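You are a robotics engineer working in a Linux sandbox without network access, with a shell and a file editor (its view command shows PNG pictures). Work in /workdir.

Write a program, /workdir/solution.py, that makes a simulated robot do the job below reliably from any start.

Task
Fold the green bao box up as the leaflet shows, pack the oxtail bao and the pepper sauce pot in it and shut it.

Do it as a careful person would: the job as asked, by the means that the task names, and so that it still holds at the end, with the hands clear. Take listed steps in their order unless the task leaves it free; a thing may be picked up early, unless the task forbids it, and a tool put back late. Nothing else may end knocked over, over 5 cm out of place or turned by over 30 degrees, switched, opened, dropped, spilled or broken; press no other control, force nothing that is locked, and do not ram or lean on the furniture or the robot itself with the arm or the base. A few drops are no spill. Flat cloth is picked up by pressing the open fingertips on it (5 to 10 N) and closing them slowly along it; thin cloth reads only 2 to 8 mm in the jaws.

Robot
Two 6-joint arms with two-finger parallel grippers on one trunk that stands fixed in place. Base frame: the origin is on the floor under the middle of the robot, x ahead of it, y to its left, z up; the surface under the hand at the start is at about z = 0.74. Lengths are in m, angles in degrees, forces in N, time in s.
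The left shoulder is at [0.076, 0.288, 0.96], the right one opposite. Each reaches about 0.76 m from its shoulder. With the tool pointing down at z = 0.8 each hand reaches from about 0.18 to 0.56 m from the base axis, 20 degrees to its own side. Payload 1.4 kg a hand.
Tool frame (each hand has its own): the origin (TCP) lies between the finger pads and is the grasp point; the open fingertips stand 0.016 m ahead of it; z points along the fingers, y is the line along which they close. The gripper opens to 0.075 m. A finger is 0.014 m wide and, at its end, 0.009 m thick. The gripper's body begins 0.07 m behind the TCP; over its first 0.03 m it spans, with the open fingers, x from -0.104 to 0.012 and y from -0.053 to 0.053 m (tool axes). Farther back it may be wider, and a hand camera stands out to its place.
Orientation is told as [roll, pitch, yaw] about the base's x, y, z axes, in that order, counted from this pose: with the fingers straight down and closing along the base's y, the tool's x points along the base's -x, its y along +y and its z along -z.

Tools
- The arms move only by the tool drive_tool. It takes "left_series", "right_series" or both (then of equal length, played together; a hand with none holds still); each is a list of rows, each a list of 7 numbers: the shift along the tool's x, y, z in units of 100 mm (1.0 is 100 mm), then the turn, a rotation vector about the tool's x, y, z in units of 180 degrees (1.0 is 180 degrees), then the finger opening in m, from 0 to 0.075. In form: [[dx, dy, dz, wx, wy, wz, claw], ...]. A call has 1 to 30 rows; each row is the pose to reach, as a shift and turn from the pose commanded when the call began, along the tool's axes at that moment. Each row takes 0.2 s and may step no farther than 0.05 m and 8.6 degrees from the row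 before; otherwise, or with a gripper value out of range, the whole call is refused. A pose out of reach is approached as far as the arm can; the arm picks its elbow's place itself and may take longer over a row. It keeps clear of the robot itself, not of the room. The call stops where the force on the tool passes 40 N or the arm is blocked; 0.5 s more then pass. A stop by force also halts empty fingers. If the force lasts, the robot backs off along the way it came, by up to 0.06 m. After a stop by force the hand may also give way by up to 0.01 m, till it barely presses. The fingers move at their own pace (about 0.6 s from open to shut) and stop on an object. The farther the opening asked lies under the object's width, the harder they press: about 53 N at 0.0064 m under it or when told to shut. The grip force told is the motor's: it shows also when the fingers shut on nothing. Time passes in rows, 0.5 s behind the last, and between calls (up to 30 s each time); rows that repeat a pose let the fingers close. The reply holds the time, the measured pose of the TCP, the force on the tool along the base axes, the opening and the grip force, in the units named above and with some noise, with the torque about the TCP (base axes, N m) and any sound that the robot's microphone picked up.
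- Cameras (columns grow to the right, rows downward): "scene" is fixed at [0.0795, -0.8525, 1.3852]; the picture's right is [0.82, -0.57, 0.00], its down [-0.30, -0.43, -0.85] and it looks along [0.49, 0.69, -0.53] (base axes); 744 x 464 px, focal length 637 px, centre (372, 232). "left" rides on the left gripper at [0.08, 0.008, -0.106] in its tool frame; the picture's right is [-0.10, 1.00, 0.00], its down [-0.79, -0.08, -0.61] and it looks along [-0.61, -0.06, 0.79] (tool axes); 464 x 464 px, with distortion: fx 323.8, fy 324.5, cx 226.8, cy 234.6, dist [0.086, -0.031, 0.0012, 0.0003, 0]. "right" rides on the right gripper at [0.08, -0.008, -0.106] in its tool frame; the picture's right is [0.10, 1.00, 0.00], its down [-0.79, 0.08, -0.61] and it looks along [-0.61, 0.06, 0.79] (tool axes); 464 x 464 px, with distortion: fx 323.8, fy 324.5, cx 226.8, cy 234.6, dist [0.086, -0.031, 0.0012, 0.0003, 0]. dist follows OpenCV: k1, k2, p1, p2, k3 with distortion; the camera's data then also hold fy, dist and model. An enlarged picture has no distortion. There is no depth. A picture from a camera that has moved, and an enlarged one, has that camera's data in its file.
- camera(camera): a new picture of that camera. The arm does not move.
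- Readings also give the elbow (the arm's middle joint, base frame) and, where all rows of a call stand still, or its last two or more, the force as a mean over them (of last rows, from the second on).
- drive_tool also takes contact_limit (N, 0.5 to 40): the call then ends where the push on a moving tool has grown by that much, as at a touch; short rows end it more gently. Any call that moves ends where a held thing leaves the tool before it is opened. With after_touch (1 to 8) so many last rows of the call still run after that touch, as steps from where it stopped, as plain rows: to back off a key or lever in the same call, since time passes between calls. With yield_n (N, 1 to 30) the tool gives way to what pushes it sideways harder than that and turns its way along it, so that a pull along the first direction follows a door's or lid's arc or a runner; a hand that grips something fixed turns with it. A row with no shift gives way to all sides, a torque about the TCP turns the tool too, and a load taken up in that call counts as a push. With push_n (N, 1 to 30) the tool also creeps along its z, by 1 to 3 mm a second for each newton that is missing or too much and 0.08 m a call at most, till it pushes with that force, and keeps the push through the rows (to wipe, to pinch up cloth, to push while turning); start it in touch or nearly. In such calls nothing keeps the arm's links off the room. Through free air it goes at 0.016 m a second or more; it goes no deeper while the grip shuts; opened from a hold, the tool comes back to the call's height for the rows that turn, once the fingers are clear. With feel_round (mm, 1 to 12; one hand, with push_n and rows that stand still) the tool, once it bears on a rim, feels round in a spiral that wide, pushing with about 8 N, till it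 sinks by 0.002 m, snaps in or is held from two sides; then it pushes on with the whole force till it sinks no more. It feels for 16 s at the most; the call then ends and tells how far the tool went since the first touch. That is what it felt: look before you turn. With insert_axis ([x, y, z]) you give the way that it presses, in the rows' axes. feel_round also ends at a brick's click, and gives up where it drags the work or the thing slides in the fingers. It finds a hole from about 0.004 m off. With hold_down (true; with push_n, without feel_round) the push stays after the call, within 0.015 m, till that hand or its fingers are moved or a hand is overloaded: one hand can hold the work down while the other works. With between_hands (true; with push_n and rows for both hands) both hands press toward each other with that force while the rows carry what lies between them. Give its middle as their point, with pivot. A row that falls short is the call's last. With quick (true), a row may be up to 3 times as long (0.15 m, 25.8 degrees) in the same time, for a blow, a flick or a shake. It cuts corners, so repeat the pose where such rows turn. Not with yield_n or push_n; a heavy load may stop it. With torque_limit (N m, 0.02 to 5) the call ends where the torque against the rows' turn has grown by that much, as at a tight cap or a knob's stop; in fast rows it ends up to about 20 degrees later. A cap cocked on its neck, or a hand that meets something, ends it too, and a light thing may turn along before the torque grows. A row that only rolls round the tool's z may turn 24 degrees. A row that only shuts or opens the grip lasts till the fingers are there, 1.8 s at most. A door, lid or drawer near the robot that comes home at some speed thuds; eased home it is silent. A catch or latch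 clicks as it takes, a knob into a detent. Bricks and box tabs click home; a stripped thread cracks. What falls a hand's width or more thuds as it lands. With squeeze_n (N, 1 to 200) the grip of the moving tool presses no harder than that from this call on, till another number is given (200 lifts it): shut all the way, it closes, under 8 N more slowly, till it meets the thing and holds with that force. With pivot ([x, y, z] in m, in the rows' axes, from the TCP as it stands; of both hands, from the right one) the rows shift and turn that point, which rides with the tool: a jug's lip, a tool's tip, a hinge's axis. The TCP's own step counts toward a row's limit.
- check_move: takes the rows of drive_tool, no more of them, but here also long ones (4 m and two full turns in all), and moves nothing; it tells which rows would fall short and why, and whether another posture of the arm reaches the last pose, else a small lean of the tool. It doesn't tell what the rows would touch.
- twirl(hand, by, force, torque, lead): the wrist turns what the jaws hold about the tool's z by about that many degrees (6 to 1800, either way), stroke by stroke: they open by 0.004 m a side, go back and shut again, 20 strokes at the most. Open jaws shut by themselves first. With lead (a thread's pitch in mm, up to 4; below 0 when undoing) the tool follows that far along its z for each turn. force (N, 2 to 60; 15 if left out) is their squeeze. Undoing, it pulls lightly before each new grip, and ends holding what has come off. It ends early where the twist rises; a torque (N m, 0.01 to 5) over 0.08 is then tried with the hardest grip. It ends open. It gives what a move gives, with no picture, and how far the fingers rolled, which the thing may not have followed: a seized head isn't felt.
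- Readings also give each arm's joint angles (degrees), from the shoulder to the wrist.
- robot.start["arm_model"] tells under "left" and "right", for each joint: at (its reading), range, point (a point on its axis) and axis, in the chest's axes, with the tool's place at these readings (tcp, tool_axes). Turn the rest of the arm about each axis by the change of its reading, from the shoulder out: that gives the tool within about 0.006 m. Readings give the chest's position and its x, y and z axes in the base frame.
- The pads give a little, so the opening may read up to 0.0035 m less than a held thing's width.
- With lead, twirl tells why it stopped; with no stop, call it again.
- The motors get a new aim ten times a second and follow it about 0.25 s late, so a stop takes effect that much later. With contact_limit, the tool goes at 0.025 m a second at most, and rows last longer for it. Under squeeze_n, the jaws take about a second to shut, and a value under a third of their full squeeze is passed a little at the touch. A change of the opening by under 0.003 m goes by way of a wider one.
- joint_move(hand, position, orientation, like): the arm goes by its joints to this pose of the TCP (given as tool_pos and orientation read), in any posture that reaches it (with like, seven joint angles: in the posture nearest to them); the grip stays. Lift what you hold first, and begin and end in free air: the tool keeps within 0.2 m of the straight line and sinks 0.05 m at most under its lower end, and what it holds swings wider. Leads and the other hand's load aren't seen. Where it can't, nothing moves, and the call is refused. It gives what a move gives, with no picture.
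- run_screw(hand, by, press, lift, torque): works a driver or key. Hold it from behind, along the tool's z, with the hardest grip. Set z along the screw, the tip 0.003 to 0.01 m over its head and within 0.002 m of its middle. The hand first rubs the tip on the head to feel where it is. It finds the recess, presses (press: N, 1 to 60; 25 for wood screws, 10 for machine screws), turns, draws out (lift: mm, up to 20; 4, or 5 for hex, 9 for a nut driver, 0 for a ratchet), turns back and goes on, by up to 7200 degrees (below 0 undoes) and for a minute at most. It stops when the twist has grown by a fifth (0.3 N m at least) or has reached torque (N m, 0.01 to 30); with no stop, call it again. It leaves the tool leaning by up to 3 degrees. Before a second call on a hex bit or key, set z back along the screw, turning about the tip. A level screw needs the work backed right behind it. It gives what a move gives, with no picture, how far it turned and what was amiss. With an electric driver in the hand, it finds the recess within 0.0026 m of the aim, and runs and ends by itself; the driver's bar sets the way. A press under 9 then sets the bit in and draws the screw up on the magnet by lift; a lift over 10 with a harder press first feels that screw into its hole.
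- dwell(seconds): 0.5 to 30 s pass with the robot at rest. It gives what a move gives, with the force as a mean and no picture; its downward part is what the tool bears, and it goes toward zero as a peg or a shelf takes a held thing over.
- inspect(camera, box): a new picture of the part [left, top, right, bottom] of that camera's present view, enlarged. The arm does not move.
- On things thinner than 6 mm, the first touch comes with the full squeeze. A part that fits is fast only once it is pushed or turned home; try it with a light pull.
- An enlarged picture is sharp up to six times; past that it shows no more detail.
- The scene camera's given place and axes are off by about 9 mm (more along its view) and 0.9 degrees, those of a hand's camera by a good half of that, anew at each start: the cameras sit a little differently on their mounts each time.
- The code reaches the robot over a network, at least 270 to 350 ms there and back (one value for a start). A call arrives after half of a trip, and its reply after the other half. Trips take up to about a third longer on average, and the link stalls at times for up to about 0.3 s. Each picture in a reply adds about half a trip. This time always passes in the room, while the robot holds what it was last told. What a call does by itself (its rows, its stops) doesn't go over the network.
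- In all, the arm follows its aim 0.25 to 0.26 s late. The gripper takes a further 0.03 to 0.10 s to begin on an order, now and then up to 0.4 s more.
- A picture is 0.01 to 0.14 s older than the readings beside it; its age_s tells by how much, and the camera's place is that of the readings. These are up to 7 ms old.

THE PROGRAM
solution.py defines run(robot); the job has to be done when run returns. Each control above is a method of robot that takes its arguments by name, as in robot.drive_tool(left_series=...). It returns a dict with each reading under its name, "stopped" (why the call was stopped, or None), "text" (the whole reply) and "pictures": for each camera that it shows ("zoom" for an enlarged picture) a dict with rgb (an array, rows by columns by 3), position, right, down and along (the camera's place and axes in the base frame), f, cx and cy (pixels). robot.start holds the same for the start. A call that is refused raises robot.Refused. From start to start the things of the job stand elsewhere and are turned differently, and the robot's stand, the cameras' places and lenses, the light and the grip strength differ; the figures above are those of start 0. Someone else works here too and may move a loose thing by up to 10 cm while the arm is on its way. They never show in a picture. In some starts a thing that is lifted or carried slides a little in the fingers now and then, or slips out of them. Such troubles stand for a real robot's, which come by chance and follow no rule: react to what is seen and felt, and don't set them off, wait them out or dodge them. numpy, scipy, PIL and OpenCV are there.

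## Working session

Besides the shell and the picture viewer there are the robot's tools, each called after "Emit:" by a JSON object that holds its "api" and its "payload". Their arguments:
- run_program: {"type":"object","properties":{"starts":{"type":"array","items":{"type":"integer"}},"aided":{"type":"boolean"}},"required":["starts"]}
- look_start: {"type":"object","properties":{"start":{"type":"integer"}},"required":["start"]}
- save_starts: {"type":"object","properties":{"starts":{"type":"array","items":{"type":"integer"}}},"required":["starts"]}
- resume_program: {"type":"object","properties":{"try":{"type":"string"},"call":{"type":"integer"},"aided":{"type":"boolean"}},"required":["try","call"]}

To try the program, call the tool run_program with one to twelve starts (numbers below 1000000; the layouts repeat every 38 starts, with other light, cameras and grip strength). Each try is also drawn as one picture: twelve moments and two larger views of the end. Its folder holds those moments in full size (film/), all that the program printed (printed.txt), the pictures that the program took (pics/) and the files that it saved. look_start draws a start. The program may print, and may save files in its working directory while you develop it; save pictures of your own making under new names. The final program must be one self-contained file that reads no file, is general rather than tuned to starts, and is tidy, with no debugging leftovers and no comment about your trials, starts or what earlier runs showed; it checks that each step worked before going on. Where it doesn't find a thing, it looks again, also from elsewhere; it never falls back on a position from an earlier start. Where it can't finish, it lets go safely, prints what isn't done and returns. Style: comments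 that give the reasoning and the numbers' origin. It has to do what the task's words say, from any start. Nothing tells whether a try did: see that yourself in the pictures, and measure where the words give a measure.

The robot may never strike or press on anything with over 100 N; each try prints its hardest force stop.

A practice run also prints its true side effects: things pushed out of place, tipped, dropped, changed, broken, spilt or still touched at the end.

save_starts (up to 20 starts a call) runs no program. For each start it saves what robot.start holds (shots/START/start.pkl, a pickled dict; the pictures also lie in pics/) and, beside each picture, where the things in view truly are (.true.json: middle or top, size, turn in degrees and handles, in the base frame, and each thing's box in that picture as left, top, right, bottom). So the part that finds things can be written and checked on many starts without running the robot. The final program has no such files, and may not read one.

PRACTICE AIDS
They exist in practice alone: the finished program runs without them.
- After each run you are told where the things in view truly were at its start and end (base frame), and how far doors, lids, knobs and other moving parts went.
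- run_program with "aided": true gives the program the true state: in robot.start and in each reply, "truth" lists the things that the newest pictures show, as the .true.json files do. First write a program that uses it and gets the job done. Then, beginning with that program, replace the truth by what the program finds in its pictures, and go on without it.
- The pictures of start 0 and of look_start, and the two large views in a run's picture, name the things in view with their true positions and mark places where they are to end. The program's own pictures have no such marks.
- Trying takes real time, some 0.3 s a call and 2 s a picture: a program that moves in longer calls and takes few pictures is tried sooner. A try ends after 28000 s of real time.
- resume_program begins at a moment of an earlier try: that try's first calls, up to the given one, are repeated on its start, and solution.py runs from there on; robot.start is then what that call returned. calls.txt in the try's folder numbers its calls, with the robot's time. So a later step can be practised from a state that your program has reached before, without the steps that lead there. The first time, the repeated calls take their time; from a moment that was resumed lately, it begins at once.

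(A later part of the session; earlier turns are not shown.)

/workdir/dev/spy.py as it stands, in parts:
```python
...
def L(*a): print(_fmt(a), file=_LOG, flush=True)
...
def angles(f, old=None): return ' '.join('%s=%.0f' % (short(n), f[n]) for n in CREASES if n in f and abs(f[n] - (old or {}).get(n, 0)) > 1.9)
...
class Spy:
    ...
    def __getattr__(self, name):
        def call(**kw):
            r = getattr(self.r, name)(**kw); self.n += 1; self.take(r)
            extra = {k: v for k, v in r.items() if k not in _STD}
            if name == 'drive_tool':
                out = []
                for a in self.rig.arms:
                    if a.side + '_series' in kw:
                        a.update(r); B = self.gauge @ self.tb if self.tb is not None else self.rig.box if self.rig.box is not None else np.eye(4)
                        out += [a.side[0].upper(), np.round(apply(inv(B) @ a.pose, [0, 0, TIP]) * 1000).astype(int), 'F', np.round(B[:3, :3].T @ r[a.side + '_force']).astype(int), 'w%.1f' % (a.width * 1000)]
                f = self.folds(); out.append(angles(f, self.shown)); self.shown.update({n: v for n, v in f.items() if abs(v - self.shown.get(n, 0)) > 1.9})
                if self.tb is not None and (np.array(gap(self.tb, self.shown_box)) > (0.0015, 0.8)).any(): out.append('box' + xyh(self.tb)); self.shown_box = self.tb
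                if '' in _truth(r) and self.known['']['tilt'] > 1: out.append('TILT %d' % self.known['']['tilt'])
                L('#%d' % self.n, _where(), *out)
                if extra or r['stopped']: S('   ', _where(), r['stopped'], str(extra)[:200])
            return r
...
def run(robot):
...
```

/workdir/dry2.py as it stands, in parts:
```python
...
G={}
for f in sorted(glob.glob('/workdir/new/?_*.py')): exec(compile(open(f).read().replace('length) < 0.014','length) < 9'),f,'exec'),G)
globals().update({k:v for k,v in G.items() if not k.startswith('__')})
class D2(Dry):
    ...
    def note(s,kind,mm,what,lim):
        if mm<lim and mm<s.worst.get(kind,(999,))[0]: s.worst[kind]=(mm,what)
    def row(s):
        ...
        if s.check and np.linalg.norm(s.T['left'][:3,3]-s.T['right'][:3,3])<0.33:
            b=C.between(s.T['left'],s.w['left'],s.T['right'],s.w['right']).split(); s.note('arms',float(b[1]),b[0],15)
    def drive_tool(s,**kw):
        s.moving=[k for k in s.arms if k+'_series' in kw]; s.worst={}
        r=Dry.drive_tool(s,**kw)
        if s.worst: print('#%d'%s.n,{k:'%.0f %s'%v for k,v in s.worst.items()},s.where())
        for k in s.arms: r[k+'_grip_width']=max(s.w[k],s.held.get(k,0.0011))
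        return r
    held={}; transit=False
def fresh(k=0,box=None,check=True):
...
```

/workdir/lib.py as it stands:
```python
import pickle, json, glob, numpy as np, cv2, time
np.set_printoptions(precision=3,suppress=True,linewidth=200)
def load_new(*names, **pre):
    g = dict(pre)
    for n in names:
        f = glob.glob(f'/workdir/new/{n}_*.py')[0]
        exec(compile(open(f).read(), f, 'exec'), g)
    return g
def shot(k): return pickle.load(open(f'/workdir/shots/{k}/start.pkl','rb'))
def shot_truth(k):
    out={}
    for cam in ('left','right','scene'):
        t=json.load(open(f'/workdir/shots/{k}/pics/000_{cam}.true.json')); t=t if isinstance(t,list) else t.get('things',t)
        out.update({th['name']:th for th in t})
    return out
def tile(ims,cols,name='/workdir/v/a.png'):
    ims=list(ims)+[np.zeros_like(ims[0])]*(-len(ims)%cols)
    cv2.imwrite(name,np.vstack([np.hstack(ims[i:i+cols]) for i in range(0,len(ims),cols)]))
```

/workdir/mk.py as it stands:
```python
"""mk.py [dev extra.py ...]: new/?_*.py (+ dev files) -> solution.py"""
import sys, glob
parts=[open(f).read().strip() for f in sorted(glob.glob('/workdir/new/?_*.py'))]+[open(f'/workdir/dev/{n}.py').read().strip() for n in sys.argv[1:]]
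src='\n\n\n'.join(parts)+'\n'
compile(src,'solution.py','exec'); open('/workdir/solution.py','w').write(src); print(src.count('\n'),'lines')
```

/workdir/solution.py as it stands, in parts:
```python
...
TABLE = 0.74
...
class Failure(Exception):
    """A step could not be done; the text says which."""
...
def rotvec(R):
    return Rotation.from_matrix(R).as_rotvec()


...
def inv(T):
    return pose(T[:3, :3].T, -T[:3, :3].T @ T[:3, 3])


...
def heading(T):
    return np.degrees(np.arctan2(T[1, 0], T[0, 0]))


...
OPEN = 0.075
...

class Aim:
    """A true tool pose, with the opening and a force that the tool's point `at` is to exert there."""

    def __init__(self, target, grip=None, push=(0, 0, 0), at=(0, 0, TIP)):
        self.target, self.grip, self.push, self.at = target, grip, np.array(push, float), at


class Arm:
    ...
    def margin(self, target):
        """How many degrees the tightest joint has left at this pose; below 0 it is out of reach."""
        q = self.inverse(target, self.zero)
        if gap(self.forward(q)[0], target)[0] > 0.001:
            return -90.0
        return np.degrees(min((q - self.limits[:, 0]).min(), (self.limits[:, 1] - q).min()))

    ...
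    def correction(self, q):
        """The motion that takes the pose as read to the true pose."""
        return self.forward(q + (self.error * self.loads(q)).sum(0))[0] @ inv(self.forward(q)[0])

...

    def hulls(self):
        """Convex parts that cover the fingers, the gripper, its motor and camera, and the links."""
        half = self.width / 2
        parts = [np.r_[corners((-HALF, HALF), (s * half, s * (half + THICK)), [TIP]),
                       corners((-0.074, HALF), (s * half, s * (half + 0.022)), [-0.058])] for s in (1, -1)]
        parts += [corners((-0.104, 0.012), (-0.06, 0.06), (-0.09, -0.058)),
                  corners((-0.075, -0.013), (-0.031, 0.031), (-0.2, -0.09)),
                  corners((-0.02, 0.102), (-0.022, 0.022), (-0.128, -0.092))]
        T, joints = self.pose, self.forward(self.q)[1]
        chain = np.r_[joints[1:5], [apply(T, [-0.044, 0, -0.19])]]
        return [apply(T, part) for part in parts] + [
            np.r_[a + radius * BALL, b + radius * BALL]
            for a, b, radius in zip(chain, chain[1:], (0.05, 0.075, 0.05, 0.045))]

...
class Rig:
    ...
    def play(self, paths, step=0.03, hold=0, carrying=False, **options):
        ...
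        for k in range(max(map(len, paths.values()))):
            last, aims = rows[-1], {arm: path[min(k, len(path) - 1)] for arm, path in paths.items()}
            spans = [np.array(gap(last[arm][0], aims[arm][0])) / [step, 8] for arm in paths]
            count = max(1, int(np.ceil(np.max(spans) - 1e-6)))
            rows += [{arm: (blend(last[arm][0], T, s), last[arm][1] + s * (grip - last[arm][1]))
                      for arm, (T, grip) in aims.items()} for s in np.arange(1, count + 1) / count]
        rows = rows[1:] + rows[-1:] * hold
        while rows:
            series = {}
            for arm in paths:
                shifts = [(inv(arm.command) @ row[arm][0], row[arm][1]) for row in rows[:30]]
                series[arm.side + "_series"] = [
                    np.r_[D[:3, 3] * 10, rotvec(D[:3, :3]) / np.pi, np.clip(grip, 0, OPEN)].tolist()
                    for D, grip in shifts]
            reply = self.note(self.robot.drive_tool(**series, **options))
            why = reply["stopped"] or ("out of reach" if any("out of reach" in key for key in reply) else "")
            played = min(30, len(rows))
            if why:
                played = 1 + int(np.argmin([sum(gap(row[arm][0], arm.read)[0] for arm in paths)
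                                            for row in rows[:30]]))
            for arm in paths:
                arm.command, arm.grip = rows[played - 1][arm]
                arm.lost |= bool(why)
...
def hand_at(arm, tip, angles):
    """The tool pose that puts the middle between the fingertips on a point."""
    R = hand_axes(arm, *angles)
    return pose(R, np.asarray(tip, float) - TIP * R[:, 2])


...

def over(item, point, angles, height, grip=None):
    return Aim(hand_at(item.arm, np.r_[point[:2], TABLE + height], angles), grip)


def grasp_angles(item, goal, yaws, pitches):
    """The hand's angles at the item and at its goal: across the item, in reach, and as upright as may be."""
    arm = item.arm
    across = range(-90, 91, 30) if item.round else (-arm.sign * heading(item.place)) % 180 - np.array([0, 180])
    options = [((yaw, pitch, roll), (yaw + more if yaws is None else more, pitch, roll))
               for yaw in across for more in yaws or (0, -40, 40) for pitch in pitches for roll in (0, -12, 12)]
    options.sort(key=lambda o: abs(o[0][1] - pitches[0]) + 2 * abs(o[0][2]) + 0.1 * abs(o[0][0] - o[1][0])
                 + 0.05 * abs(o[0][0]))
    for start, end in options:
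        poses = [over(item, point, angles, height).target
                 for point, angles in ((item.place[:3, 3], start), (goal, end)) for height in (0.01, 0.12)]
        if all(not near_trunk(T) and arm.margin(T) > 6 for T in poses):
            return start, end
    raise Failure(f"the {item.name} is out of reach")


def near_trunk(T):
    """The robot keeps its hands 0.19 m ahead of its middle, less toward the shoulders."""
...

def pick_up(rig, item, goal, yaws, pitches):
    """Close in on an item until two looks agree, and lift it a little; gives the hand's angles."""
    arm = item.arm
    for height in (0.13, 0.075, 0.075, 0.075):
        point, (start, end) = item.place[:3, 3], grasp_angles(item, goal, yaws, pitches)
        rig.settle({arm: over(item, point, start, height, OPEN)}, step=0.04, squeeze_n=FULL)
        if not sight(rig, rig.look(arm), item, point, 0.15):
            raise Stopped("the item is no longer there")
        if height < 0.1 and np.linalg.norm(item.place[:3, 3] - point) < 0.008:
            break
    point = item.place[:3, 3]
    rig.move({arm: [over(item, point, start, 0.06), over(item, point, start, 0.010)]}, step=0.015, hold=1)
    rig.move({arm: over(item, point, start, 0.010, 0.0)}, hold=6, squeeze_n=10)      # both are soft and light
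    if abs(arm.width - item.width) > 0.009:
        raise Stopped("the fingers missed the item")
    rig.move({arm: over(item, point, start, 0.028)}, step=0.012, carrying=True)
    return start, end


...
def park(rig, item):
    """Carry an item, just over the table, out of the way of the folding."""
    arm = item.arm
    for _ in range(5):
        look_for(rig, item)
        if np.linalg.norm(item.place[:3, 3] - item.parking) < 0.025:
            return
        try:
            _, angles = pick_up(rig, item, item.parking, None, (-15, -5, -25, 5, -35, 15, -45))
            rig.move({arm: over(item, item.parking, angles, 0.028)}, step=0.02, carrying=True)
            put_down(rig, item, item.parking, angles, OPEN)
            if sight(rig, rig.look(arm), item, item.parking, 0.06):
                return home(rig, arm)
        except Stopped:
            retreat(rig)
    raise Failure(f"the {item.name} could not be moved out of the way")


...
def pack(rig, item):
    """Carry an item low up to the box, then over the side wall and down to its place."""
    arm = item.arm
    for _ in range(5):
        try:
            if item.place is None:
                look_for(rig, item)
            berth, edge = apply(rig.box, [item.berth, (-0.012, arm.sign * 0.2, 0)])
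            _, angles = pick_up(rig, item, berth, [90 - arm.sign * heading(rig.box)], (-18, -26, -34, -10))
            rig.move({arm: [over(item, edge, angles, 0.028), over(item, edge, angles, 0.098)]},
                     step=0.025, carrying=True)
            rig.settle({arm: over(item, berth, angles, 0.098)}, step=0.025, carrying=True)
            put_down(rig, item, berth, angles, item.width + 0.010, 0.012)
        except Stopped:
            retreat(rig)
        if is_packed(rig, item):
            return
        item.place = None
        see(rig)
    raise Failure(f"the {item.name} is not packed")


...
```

```bash
cd /workdir; cat > ed.py <<'E'
def sub(f,a,b):
    import glob
    f=glob.glob('/workdir/new/'+f+'_*.py')[0] if len(f)==1 else '/workdir/'+f
    s=open(f).read(); assert s.count(a)==1,(f,a,s.count(a)); open(f,'w').write(s.replace(a,b))
def between(f,a,b,new):
    import glob
    f=glob.glob('/workdir/new/'+f+'_*.py')[0] if len(f)==1 else '/workdir/'+f
    s=open(f).read(); i=s.index(a); j=s.index(b,i+1) if b else len(s); open(f,'w').write(s[:i]+new+s[j:])
E
python3 - <<'E'
from ed import *
between('k','def over(','def pick_up','''def over(item, point, angles, height, grip=None):
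    height += 0.03 * abs(np.sin(np.radians(angles[2])))       # a rolled hand has one finger lower
    return Aim(hand_at(item.arm, np.r_[point[:2], TABLE + height], angles), grip)


def grasp_angles(rig, item, goal, yaws):
    """The hand's angles at the item and at its goal: across the item, in reach, and leaning little."""
    arm, point = item.arm, item.place[:3, 3]
    across = range(-90, 91, 30) if item.round else (-arm.sign * heading(item.place)) % 180 - np.array([0, 180])
    options = [((yaw, pitch, roll), (last, pitch, roll)) for yaw in across for last in yaws
               for pitch in range(-42, 31, 12) for roll in (0, -12, 12, 24)]
    options.sort(key=lambda o: abs(o[0][1] + 18) + 2 * abs(o[0][2]) + 0.1 * abs(o[0][0] - o[1][0]))
    for start, end in options:
        poses = [over(item, *key).target for key in (
            (point, start, 0.13), (point, start, 0.01), (goal, end, 0.1), (goal, end, 0.01))]
        if all(arm.margin(T) > 6 for T in poses) and rig.reaches(arm, poses):
            return start, end
    raise Failure(f"the {item.name} is out of reach")


''')
sub('k','def pick_up(rig, item, goal, yaws, pitches):','def pick_up(rig, item, goal, yaws):')
sub('k','grasp_angles(item, goal, yaws, pitches)','grasp_angles(rig, item, goal, yaws)')
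sub('k','_, angles = pick_up(rig, item, item.parking, None, (-15, -5, -25, 5, -35, 15, -45))','angles = pick_up(rig, item, item.parking, (60, 30, 0))')
sub('k','_, angles = pick_up(rig, item, berth, [90 - arm.sign * heading(rig.box)], (-18, -26, -34, -10))','angles = pick_up(rig, item, berth, [90 - arm.sign * heading(rig.box)])')
sub('k','''carrying=True)
    return start, end''','''carrying=True)
    return end''')
sub('k',"gives the hand's angles.","gives the hand's angles at the goal.")
sub('d','''class Aim:''','''def row_to(T, grip, command):
    D = inv(command) @ T
    return np.r_[D[:3, 3] * 10, rotvec(D[:3, :3]) / np.pi, np.clip(grip, 0, OPEN)].tolist()


class Aim:''')
between('d','            series = {}\n','            reply = self.note(self.robot.drive_tool','''            series = {arm.side + "_series": [row_to(*row[arm], arm.command) for row in rows[:30]] for arm in paths}
''')
sub('d','''    def hulls(self):
        return self.left''','''    def reaches(self, arm, poses):
        """Whether the robot itself leaves room for the hand to go through these poses."""
        rows = [row_to(inv(arm.correction(arm.q)) @ T, OPEN, arm.command) for T in poses]
        return "fall short" not in self.robot.check_move(**{arm.side + "_series": rows})["text"]

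    def hulls(self):
        return self.left''')
sub('dry2.py','    held={};',"    def check_move(s,**k): return {'text':''}\n    held={};")
sub('dev/spy.py',"            if name == 'drive_tool':","            if name == 'check_move': L('#%d' % self.n, 'check', r['text'][:150])\n            if name == 'drive_tool':")
E
python3 dry2.py 0 0 0 | cut -c1-150; python3 mk.py spy truth
cat > sum.sh <<'E'
#!/bin/bash
# sum.sh [run number] [grep -v pattern]: the summaries of a batch
cd /workdir; N=${1:-$(ls runs | tail -1 | cut -d_ -f1)}
for R in runs/${N}_*; do echo "#### $R"; grep -v "${2:-^$}" $R/sum.txt | cut -c1-${W:-170}; done
E
chmod +x sum.sh
```

```text
== fold the back wall up
#22 {'left trunk': '-21 j5[0.12 0.2  1.02]'} raise_back:69 < fold_back_wall:19
   103 s
== fold the front wall up
   55 s
== fold the ears in
   110 s
== fold and lock the side walls
   179 s
== pack the bao and the pot
   54 s
== fold the lid's wings and tuck
#195 right margin 2 joint 4 row 16/24  fold_lid_flaps:46 < fold_wings:52
   63 s
== shut the lid
   28 s
1689 lines
```

```bash
cd /workdir && ls && ls new dev && wc -l new/*.py && cat mk.py && cat sum.sh
```

```text
body.py
build.py
clear.py
dev
dry.py
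dry1.py
dry2.py
ed.py
errmodel.py
fitcal.py
geo1.py
lag.py
layouts.py
lib.py
mk.py
new
offline.py
pics
plan1.py
plan2.py
plan3.py
plan4.py
plan5.py
plan6.py
plan7.py
plan8.py
plan9.py
reach.py
rect.py
runs
shots
show.sh
solution.py
src
src_074
start0
sum.sh
tables.py
tile.py
tips.py
v
dev:
only0.py
spy.py
truth.py

new:
a_base.py
b_model.py
c_view.py
d_arm.py
e_hands.py
f_survey.py
g_track.py
h_place.py
i_walls.py
j_sides.py
k_items.py
l_lid.py
m_run.py
  104 new/a_base.py
   99 new/b_model.py
  134 new/c_view.py
  238 new/d_arm.py
   60 new/e_hands.py
  145 new/f_survey.py
   11 new/g_track.py
  126 new/h_place.py
  196 new/i_walls.py
   89 new/j_sides.py
  133 new/k_items.py
   94 new/l_lid.py
   85 new/m_run.py
 1514 total
"""mk.py [dev extra.py ...]: new/?_*.py (+ dev files) -> solution.py"""
import sys, glob
parts=[open(f).read().strip() for f in sorted(glob.glob('/workdir/new/?_*.py'))]+[open(f'/workdir/dev/{n}.py').read().strip() for n in sys.argv[1:]]
src='\n\n\n'.join(parts)+'\n'
compile(src,'solution.py','exec'); open('/workdir/solution.py','w').write(src); print(src.count('\n'),'lines')
#!/bin/bash
# sum.sh [run number] [grep -v pattern]: the summaries of a batch
cd /workdir; N=${1:-$(ls runs | tail -1 | cut -d_ -f1)}
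for R in runs/${N}_*; do echo "#### $R"; grep -v "${2:-^$}" $R/sum.txt | cut -c1-${W:-170}; done
```

```bash
cd /workdir && cat new/a_base.py new/b_model.py new/c_view.py
```

```text
"""Fold the bao box as its leaflet shows, pack the bao and the sauce pot, and shut the lid.

The card springs back to about 0.55 of the angle that it was folded to, so every crease is folded
far past the right angle. The arms read their own place only to some degrees, so they are first
calibrated on the flat blank. After each step a model of the blank is fitted to the pictures, and
the step is repeated where the fit shows that it did not take.
"""
import re

import cv2
import numpy as np
from scipy.optimize import least_squares
from scipy.spatial.transform import Rotation

TABLE = 0.74
UP = np.array([0, 0, 1.0])
DOWN = np.diag([-1.0, 1.0, -1.0])       # a tool's axes at orientation [0, 0, 0]


class Failure(Exception):
    """A step could not be done; the text says which."""


class Stopped(Failure):
    """A move ended early or missed what it was to take; the step may be tried again."""


# ---------------------------------------------------------------- poses (4 x 4, m and degrees)

def rot(vec):
    """Rotation matrix of a rotation vector in radians."""
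    return cv2.Rodrigues(np.asarray(vec, float).reshape(3, 1))[0]


def rotvec(R):
    return Rotation.from_matrix(R).as_rotvec()


def rx(deg):
    return rot([np.radians(deg), 0, 0])


def ry(deg):
    return rot([0, np.radians(deg), 0])


def rz(deg):
    return rot([0, 0, np.radians(deg)])


def pose(R=None, p=(0, 0, 0)):
    T = np.eye(4)
    if R is not None:
        T[:3, :3] = R
    T[:3, 3] = p
    return T


def inv(T):
    return pose(T[:3, :3].T, -T[:3, :3].T @ T[:3, 3])


def apply(T, P):
    return np.asarray(P, float) @ T[:3, :3].T + T[:3, 3]


def about(point, vec):
    """The motion that turns by a rotation vector about an axis through a point."""
    R = rot(vec)
    return pose(R, np.asarray(point) - R @ point)


def blend(A, B, share):
    R = rot(share * rotvec(B[:3, :3] @ A[:3, :3].T)) @ A[:3, :3]
    return pose(R, (1 - share) * A[:3, 3] + share * B[:3, 3])


def gap(A, B):
    """Distance and angle between two poses."""
    return (np.linalg.norm(A[:3, 3] - B[:3, 3]),
            np.degrees(np.linalg.norm(rotvec(A[:3, :3] @ B[:3, :3].T))))


def heading(T):
    return np.degrees(np.arctan2(T[1, 0], T[0, 0]))


def unit(v):
    v = np.asarray(v, float)
    return v / np.linalg.norm(v)


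def corners(xs, ys, zs):
    return np.array([[x, y, z] for x in xs for y in ys for z in zs], float)


def steps(a, b, size=9):
    return np.linspace(a, b, int(np.ceil(abs(b - a) / size)) + 1)


def keyed(keys, x):
    """The row of a table that belongs to x, by its first column."""
    keys = np.array(keys, float)
    return [np.interp(x, keys[:, 0], column) for column in keys[:, 1:].T]
# ---------------------------------------------------------------- the blank
# The box's frame: origin in the middle of the floor, x toward the lid, y to the left, z up from the
# card's mid-plane. The sizes (mm) were measured on a rectified picture of the flat blank.

CARD = 0.0016
SIDES = ("left", "right")


def blank_panels():
    """name -> (parent, a point of its crease, the axis that folds it up, its outline)."""
    def whole(half):
        return half + [(x, -y) for x, y in reversed(half)]

    notch = [(-111.3, 0.1), (-112.8, 5.5), (-116.8, 9.5), (-122.3, 11)]
    tuck = [(232.4, 78.2), (271.8, 78.2), (280.2, 76.6), (287.3, 71.8), (292.1, 64.7), (293.8, 56.3)]
    ear = [(58.5, 88.6), (58.5, 136), (62.5, 139.8), (105.3, 139.8), (119.3, 115), (121, 88.6)]
    wing = [(125, 82.5), (126.2, 91.5), (129.8, 101.5), (136.2, 111.3), (145.2, 121), (156.8, 130.9),
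            (170.5, 140.8), (206.3, 140.8), (227.5, 82.5)]
    outer = [(-56.6, 90.7), (-56.6, 157.7), (56.6, 157.7), (56.6, 90.7)]
    top = [(-53.5, 157.7), (-53.4, 162.5), (53.4, 162.5), (53.5, 157.7)]
    inner = [(-53.4, 162.5), (-50.6, 227.4), (50.6, 227.4), (53.4, 162.5)]
    panels = {"floor": (None, (0, 0), (0, 1), whole([(-56, 90.7), (56, 90.7)])),
              "front": ("floor", (-56, 0), (0, 1), whole(notch + [(-122.3, 88.6), (-56, 88.6)])),
              "back": ("floor", (56, 0), (0, -1), whole([(56, 88.6), (122.9, 88.6)])),
              "lid": ("back", (122.9, 0), (0, -1), whole([(122.9, 82.5), (232.4, 82.5)])),
              "tuck": ("lid", (232.4, 0), (0, -1), whole(tuck))}
    for side, s in zip(SIDES, (1, -1)):
        for name, parent, outline in (
                ("front ear", "front", [(-x, y) for x, y in ear]), ("back ear", "back", ear),
                ("outer", "floor", outer), ("top", side + " outer", top), ("inner", side + " top", inner),
                ("wing", "lid", wing)):
            panels[side + " " + name] = (
                parent, (0, s * outline[0][1]), (s, 0), [(x, s * y) for x, y in outline])
    return {name: (parent, np.r_[point, 0] / 1000, np.r_[axis, 0.0],
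                   np.c_[outline, np.zeros(len(outline))] / 1000)
            for name, (parent, point, axis, outline) in panels.items()}


PANELS = blank_panels()
NAMES = list(PANELS)
CREASES = NAMES[1:]          # a crease is named after the panel that it carries


def panel_frames(folds):
    """Where each panel's flat coordinates go, in the box's frame, at these crease angles."""
    frames = {}
    for name, (parent, point, axis, _) in PANELS.items():
        frames[name] = np.eye(4) if parent is None else (
            frames[parent] @ about(point, axis * np.radians(folds.get(name, 0.0))))
    return frames


def lying(x, y, turn):
    """The pose of a box whose floor lies on the table."""
    return pose(rz(turn), (x, y, TABLE + CARD / 2))


def blank_raster():
    """The flat blank in cells of 1 mm about the floor's middle: each cell's panel, or -1."""
    raster = np.full((641, 641), -1, np.int16)
    for number, name in enumerate(NAMES):
        cells = np.round((PANELS[name][3][:, 1::-1] * 1000 + 320) * 16).astype(np.int32)
        cv2.fillPoly(raster, [cells], number, shift=4)
    return raster


RASTER = blank_raster()


def panel_at(P):
    cells = np.clip(np.nan_to_num(P[..., :2]) * 1000 + 320.5, 0, 640).astype(int)
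    return RASTER[cells[..., 0], cells[..., 1]]


class Rims:
    """Points about 4 mm apart along the panels' edges, flat; a crease counts once."""

    def __init__(self):
        panel, point, along = [], [], []
        for number, name in enumerate(NAMES):
            outline = PANELS[name][3]
            if cv2.contourArea(outline[:, :2].astype(np.float32), True) < 0:
                outline = outline[::-1]
            for a, b in zip(outline, np.roll(outline, -1, 0)):
                count = max(1, round(np.linalg.norm(b - a) / 0.004))
                panel += [number] * count
                point += [a + (b - a) * (k + 0.5) / count for k in range(count)]
                along += [(b - a) / count] * count
        panel, point, along = np.array(panel), np.array(point), np.array(along)
        out = np.cross(along, UP) / np.linalg.norm(along, axis=1)[:, None]
        beyond = panel_at(point + 0.002 * out)
        parent = np.array([NAMES.index(PANELS[name][0] or name) for name in NAMES])
        keep = (beyond != parent[panel]) & (beyond != panel)
        self.panel, self.point, self.along, self.out = panel[keep], point[keep], along[keep], out[keep]
        self.crease = np.where((beyond > 0) & (parent[beyond] == panel), beyond, 0)[keep]
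        self.outline = panel_at(self.point + 0.005 * self.out) < 0


RIMS = Rims()
# ---------------------------------------------------------------- pictures

def grown(mask, pixels):
    return cv2.dilate(mask.astype(np.uint8), np.ones((2 * pixels + 1,) * 2, np.uint8)) > 0


def sample(image, uv, outside=0.0):
    uv = np.asarray(uv, np.float32)
    return cv2.remap(image.astype(np.float32, copy=False), uv[..., 0], uv[..., 1], cv2.INTER_LINEAR,
                     borderMode=cv2.BORDER_CONSTANT, borderValue=(outside,) * 3)


def told_camera(picture):
    axes = np.array([picture[key] for key in ("right", "down", "along")]).T
    return pose(Rotation.from_matrix(axes).as_matrix(), picture["position"])


class View:
    """A picture freed of lens distortion, its camera's true pose, and what the robot hides in it."""

    def __init__(self, picture, camera, hulls=(), play=0.005):
        self.camera = camera
        self.play = play             # by how many radians the camera may look past its pose
        self.f = np.array([picture["f"], picture.get("fy", picture["f"])])
        self.centre = np.array([picture["cx"], picture["cy"]]) - 0.5      # pixel centres at whole numbers
        lens = np.array([[self.f[0], 0, self.centre[0]], [0, self.f[1], self.centre[1]], [0, 0, 1]])
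        distortion = np.array(picture.get("dist", np.zeros(5)), float)
        self.rgb = cv2.undistort(picture["rgb"].astype(np.float32), lens, distortion)
        self.light = self.rgb.mean(2)
        self.green = self.rgb[..., 1] - 0.5 * (self.rgb[..., 0] + self.rgb[..., 2])
        # Green lies 0.3 to 0.6 of the brightness over red and blue on the card, 0.06 at most on grey.
        red, green, blue = cv2.split(cv2.GaussianBlur(self.rgb, (0, 0), 0.8))
        self.card = (green - np.maximum(red, blue) > 0.09 * green + 2) & (self.light > 0)
        robot = np.zeros(self.light.shape, np.uint8)
        for hull in hulls:
            if apply(inv(camera), hull)[:, 2].min() > 0.02:
                cv2.fillConvexPoly(robot, cv2.convexHull(self.pixels(hull).astype(np.int32)), 1)
        border = cv2.undistort(np.ones_like(self.light), lens, distortion) < 0.99
        self.blocked = grown((grown(robot, max(8, int(0.008 * self.f[0]))) & ~self.card) | border, 2)

    def pixels(self, P, camera=None):
        """Where points of the base frame show."""
        Q = apply(inv(self.camera if camera is None else camera), P)
        return np.clip(Q[..., :2] / np.maximum(Q[..., 2:], 1e-3), -9, 9) * self.f + self.centre

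    def from_above(self, image, height, low, high, cell):
        """An image laid onto a level plane (rows along x, columns along y), and where it is known."""
        xs, ys = (np.arange(a, b, cell) for a, b in zip(low, high))
        uv = self.pixels(np.stack(np.meshgrid(xs, ys, [TABLE + height], indexing="ij"), -1)[:, :, 0])
        return sample(image, uv), sample(self.blocked, uv, 1.0) < 0.5


def find_blank(view, turns):
    """The pose of the flat blank that best covers the green in a view, and the share that agrees."""
    cell, low = 0.005, np.array([-0.15, -0.75])
    card, known = view.from_above(view.card, 0, low, (1.0, 0.85), cell)
    evidence = ((2 * card - 1) * known).astype(np.float32)
    grid = np.stack(np.meshgrid(*[np.arange(-64, 65) * cell] * 2, [0], indexing="ij"), -1)[:, :, 0]
    best = (-np.inf, None)
    for turn in turns:
        shape = panel_at(grid @ rz(turn)) >= 0
        template = (2.0 * shape - grown(shape, 5)).astype(np.float32)
        _, score, _, (column, row) = cv2.minMaxLoc(cv2.matchTemplate(evidence, template, cv2.TM_CCORR))
        if score > best[0] * np.abs(template).sum():
            best = score / np.abs(template).sum(), lying(*(low + (np.array([row, column]) + 64) * cell), turn)
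    return best[1], best[0]


def find_edges(view, uv, normals, reach, strength):
    """Search along normals for the strongest edge: its offset in pixels, and its strength."""
    offsets = np.arange(-reach - 1, reach + 1.01, 0.5)
    line = uv[:, None] + normals[:, None] * offsets[:, None]
    found = np.where(sample(view.blocked, line, 1.0) > 0, 0, strength(line))
    peak = np.argmax((found * (1 - 0.4 * (offsets / reach) ** 2))[:, 2:-2], 1) + 2
    near = peak[:, None] + np.arange(-2, 3)
    values = np.take_along_axis(found, near, 1)
    weights = np.maximum(values - 0.6 * values[:, 2:3], 0) + 1e-9
    return (weights * offsets[near]).sum(1) / weights.sum(1), values[:, 2]


def image_normals(uv, ahead):
    along = ahead - uv
    length = np.linalg.norm(along, axis=1) + 1e-9
    return along[:, ::-1] * [1, -1] / length[:, None], length


def fit_camera(view, box, reach=45):
    """Set a view's camera to the pose from which the flat blank's outline fits; gives the points that do."""
    points = apply(box, RIMS.point[RIMS.outline] + UP * CARD / 2)
    ahead, out = (points + 0.2 * v[RIMS.outline] @ box[:3, :3].T for v in (RIMS.along, 0.004 * RIMS.out))
    first, x = view.camera, np.zeros(6)
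    for reach in [r for r in (45, 25, 12, 6, 3, 3) if r <= reach]:
        uv = view.pixels(points)
        normals = image_normals(uv, view.pixels(ahead))[0]
        normals *= np.sign((normals * (view.pixels(out) - uv)).sum(1))[:, None]
        offset, step = find_edges(view, uv, normals, reach, lambda line: (
            sample(view.green, line - normals[:, None]) - sample(view.green, line + normals[:, None])))
        good = step > 8
        wanted = (uv * normals).sum(1) + offset

        def misses(x):
            shown = view.pixels(points, first @ pose(rot(x[3:]), x[:3]))
            return np.r_[((shown * normals).sum(1) - wanted)[good], x / spread * reach * 0.2]

        spread = np.array([0.01] * 3 + [0.06] * 3)
        fit = least_squares(misses, x, loss="cauchy", f_scale=max(0.5, reach / 6), x_scale=spread)
        x = fit.x
        view.camera = first @ pose(rot(x[3:]), x[:3])
    return int((np.abs(fit.fun[:-6]) < 1).sum())


def find_item(view, item, low, high):
    """The item's pose, and how much of its oval shows an edge with the item's tint inside."""
    cell = 0.0015
    logs, known = view.from_above(np.log(view.rgb + 15), item.height, low, high, cell)
    tint = cv2.GaussianBlur(logs @ item.tint, (0, 0), 1.2)
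    slope = np.dstack(np.gradient(tint))
    slope *= (~grown(~known, 3) / (np.linalg.norm(slope, axis=2) + 0.006))[..., None]
    slope = cv2.GaussianBlur(slope.astype(np.float32), (0, 0), 0.8)
    round_it = np.linspace(0, 2 * np.pi, 96, endpoint=False)
    circle = np.c_[np.cos(round_it), np.sin(round_it)]
    rim, inward = circle * item.half_axes / cell, -circle / item.half_axes
    inward /= np.linalg.norm(inward, axis=1)[:, None]
    best = (-1, None)
    for turn in np.arange(0, 180, 4 if item.half_axes[0] > item.half_axes[1] else 180):
        R = rz(turn)[:2, :2]
        kernel = np.zeros((61, 61, 2), np.float32)
        np.add.at(kernel, tuple(np.round(rim @ R.T + 30).astype(int).T), inward @ R.T / len(rim))
        score = sum(cv2.filter2D(slope[..., k], -1, kernel[..., k], borderType=cv2.BORDER_CONSTANT)
                    for k in range(2))
        _, top, _, (column, row) = cv2.minMaxLoc(score)
        if top > best[0]:
            best = top, pose(rz(turn), np.r_[np.array(low) + np.array([row, column]) * cell, TABLE])
    return best[1], best[0]
```

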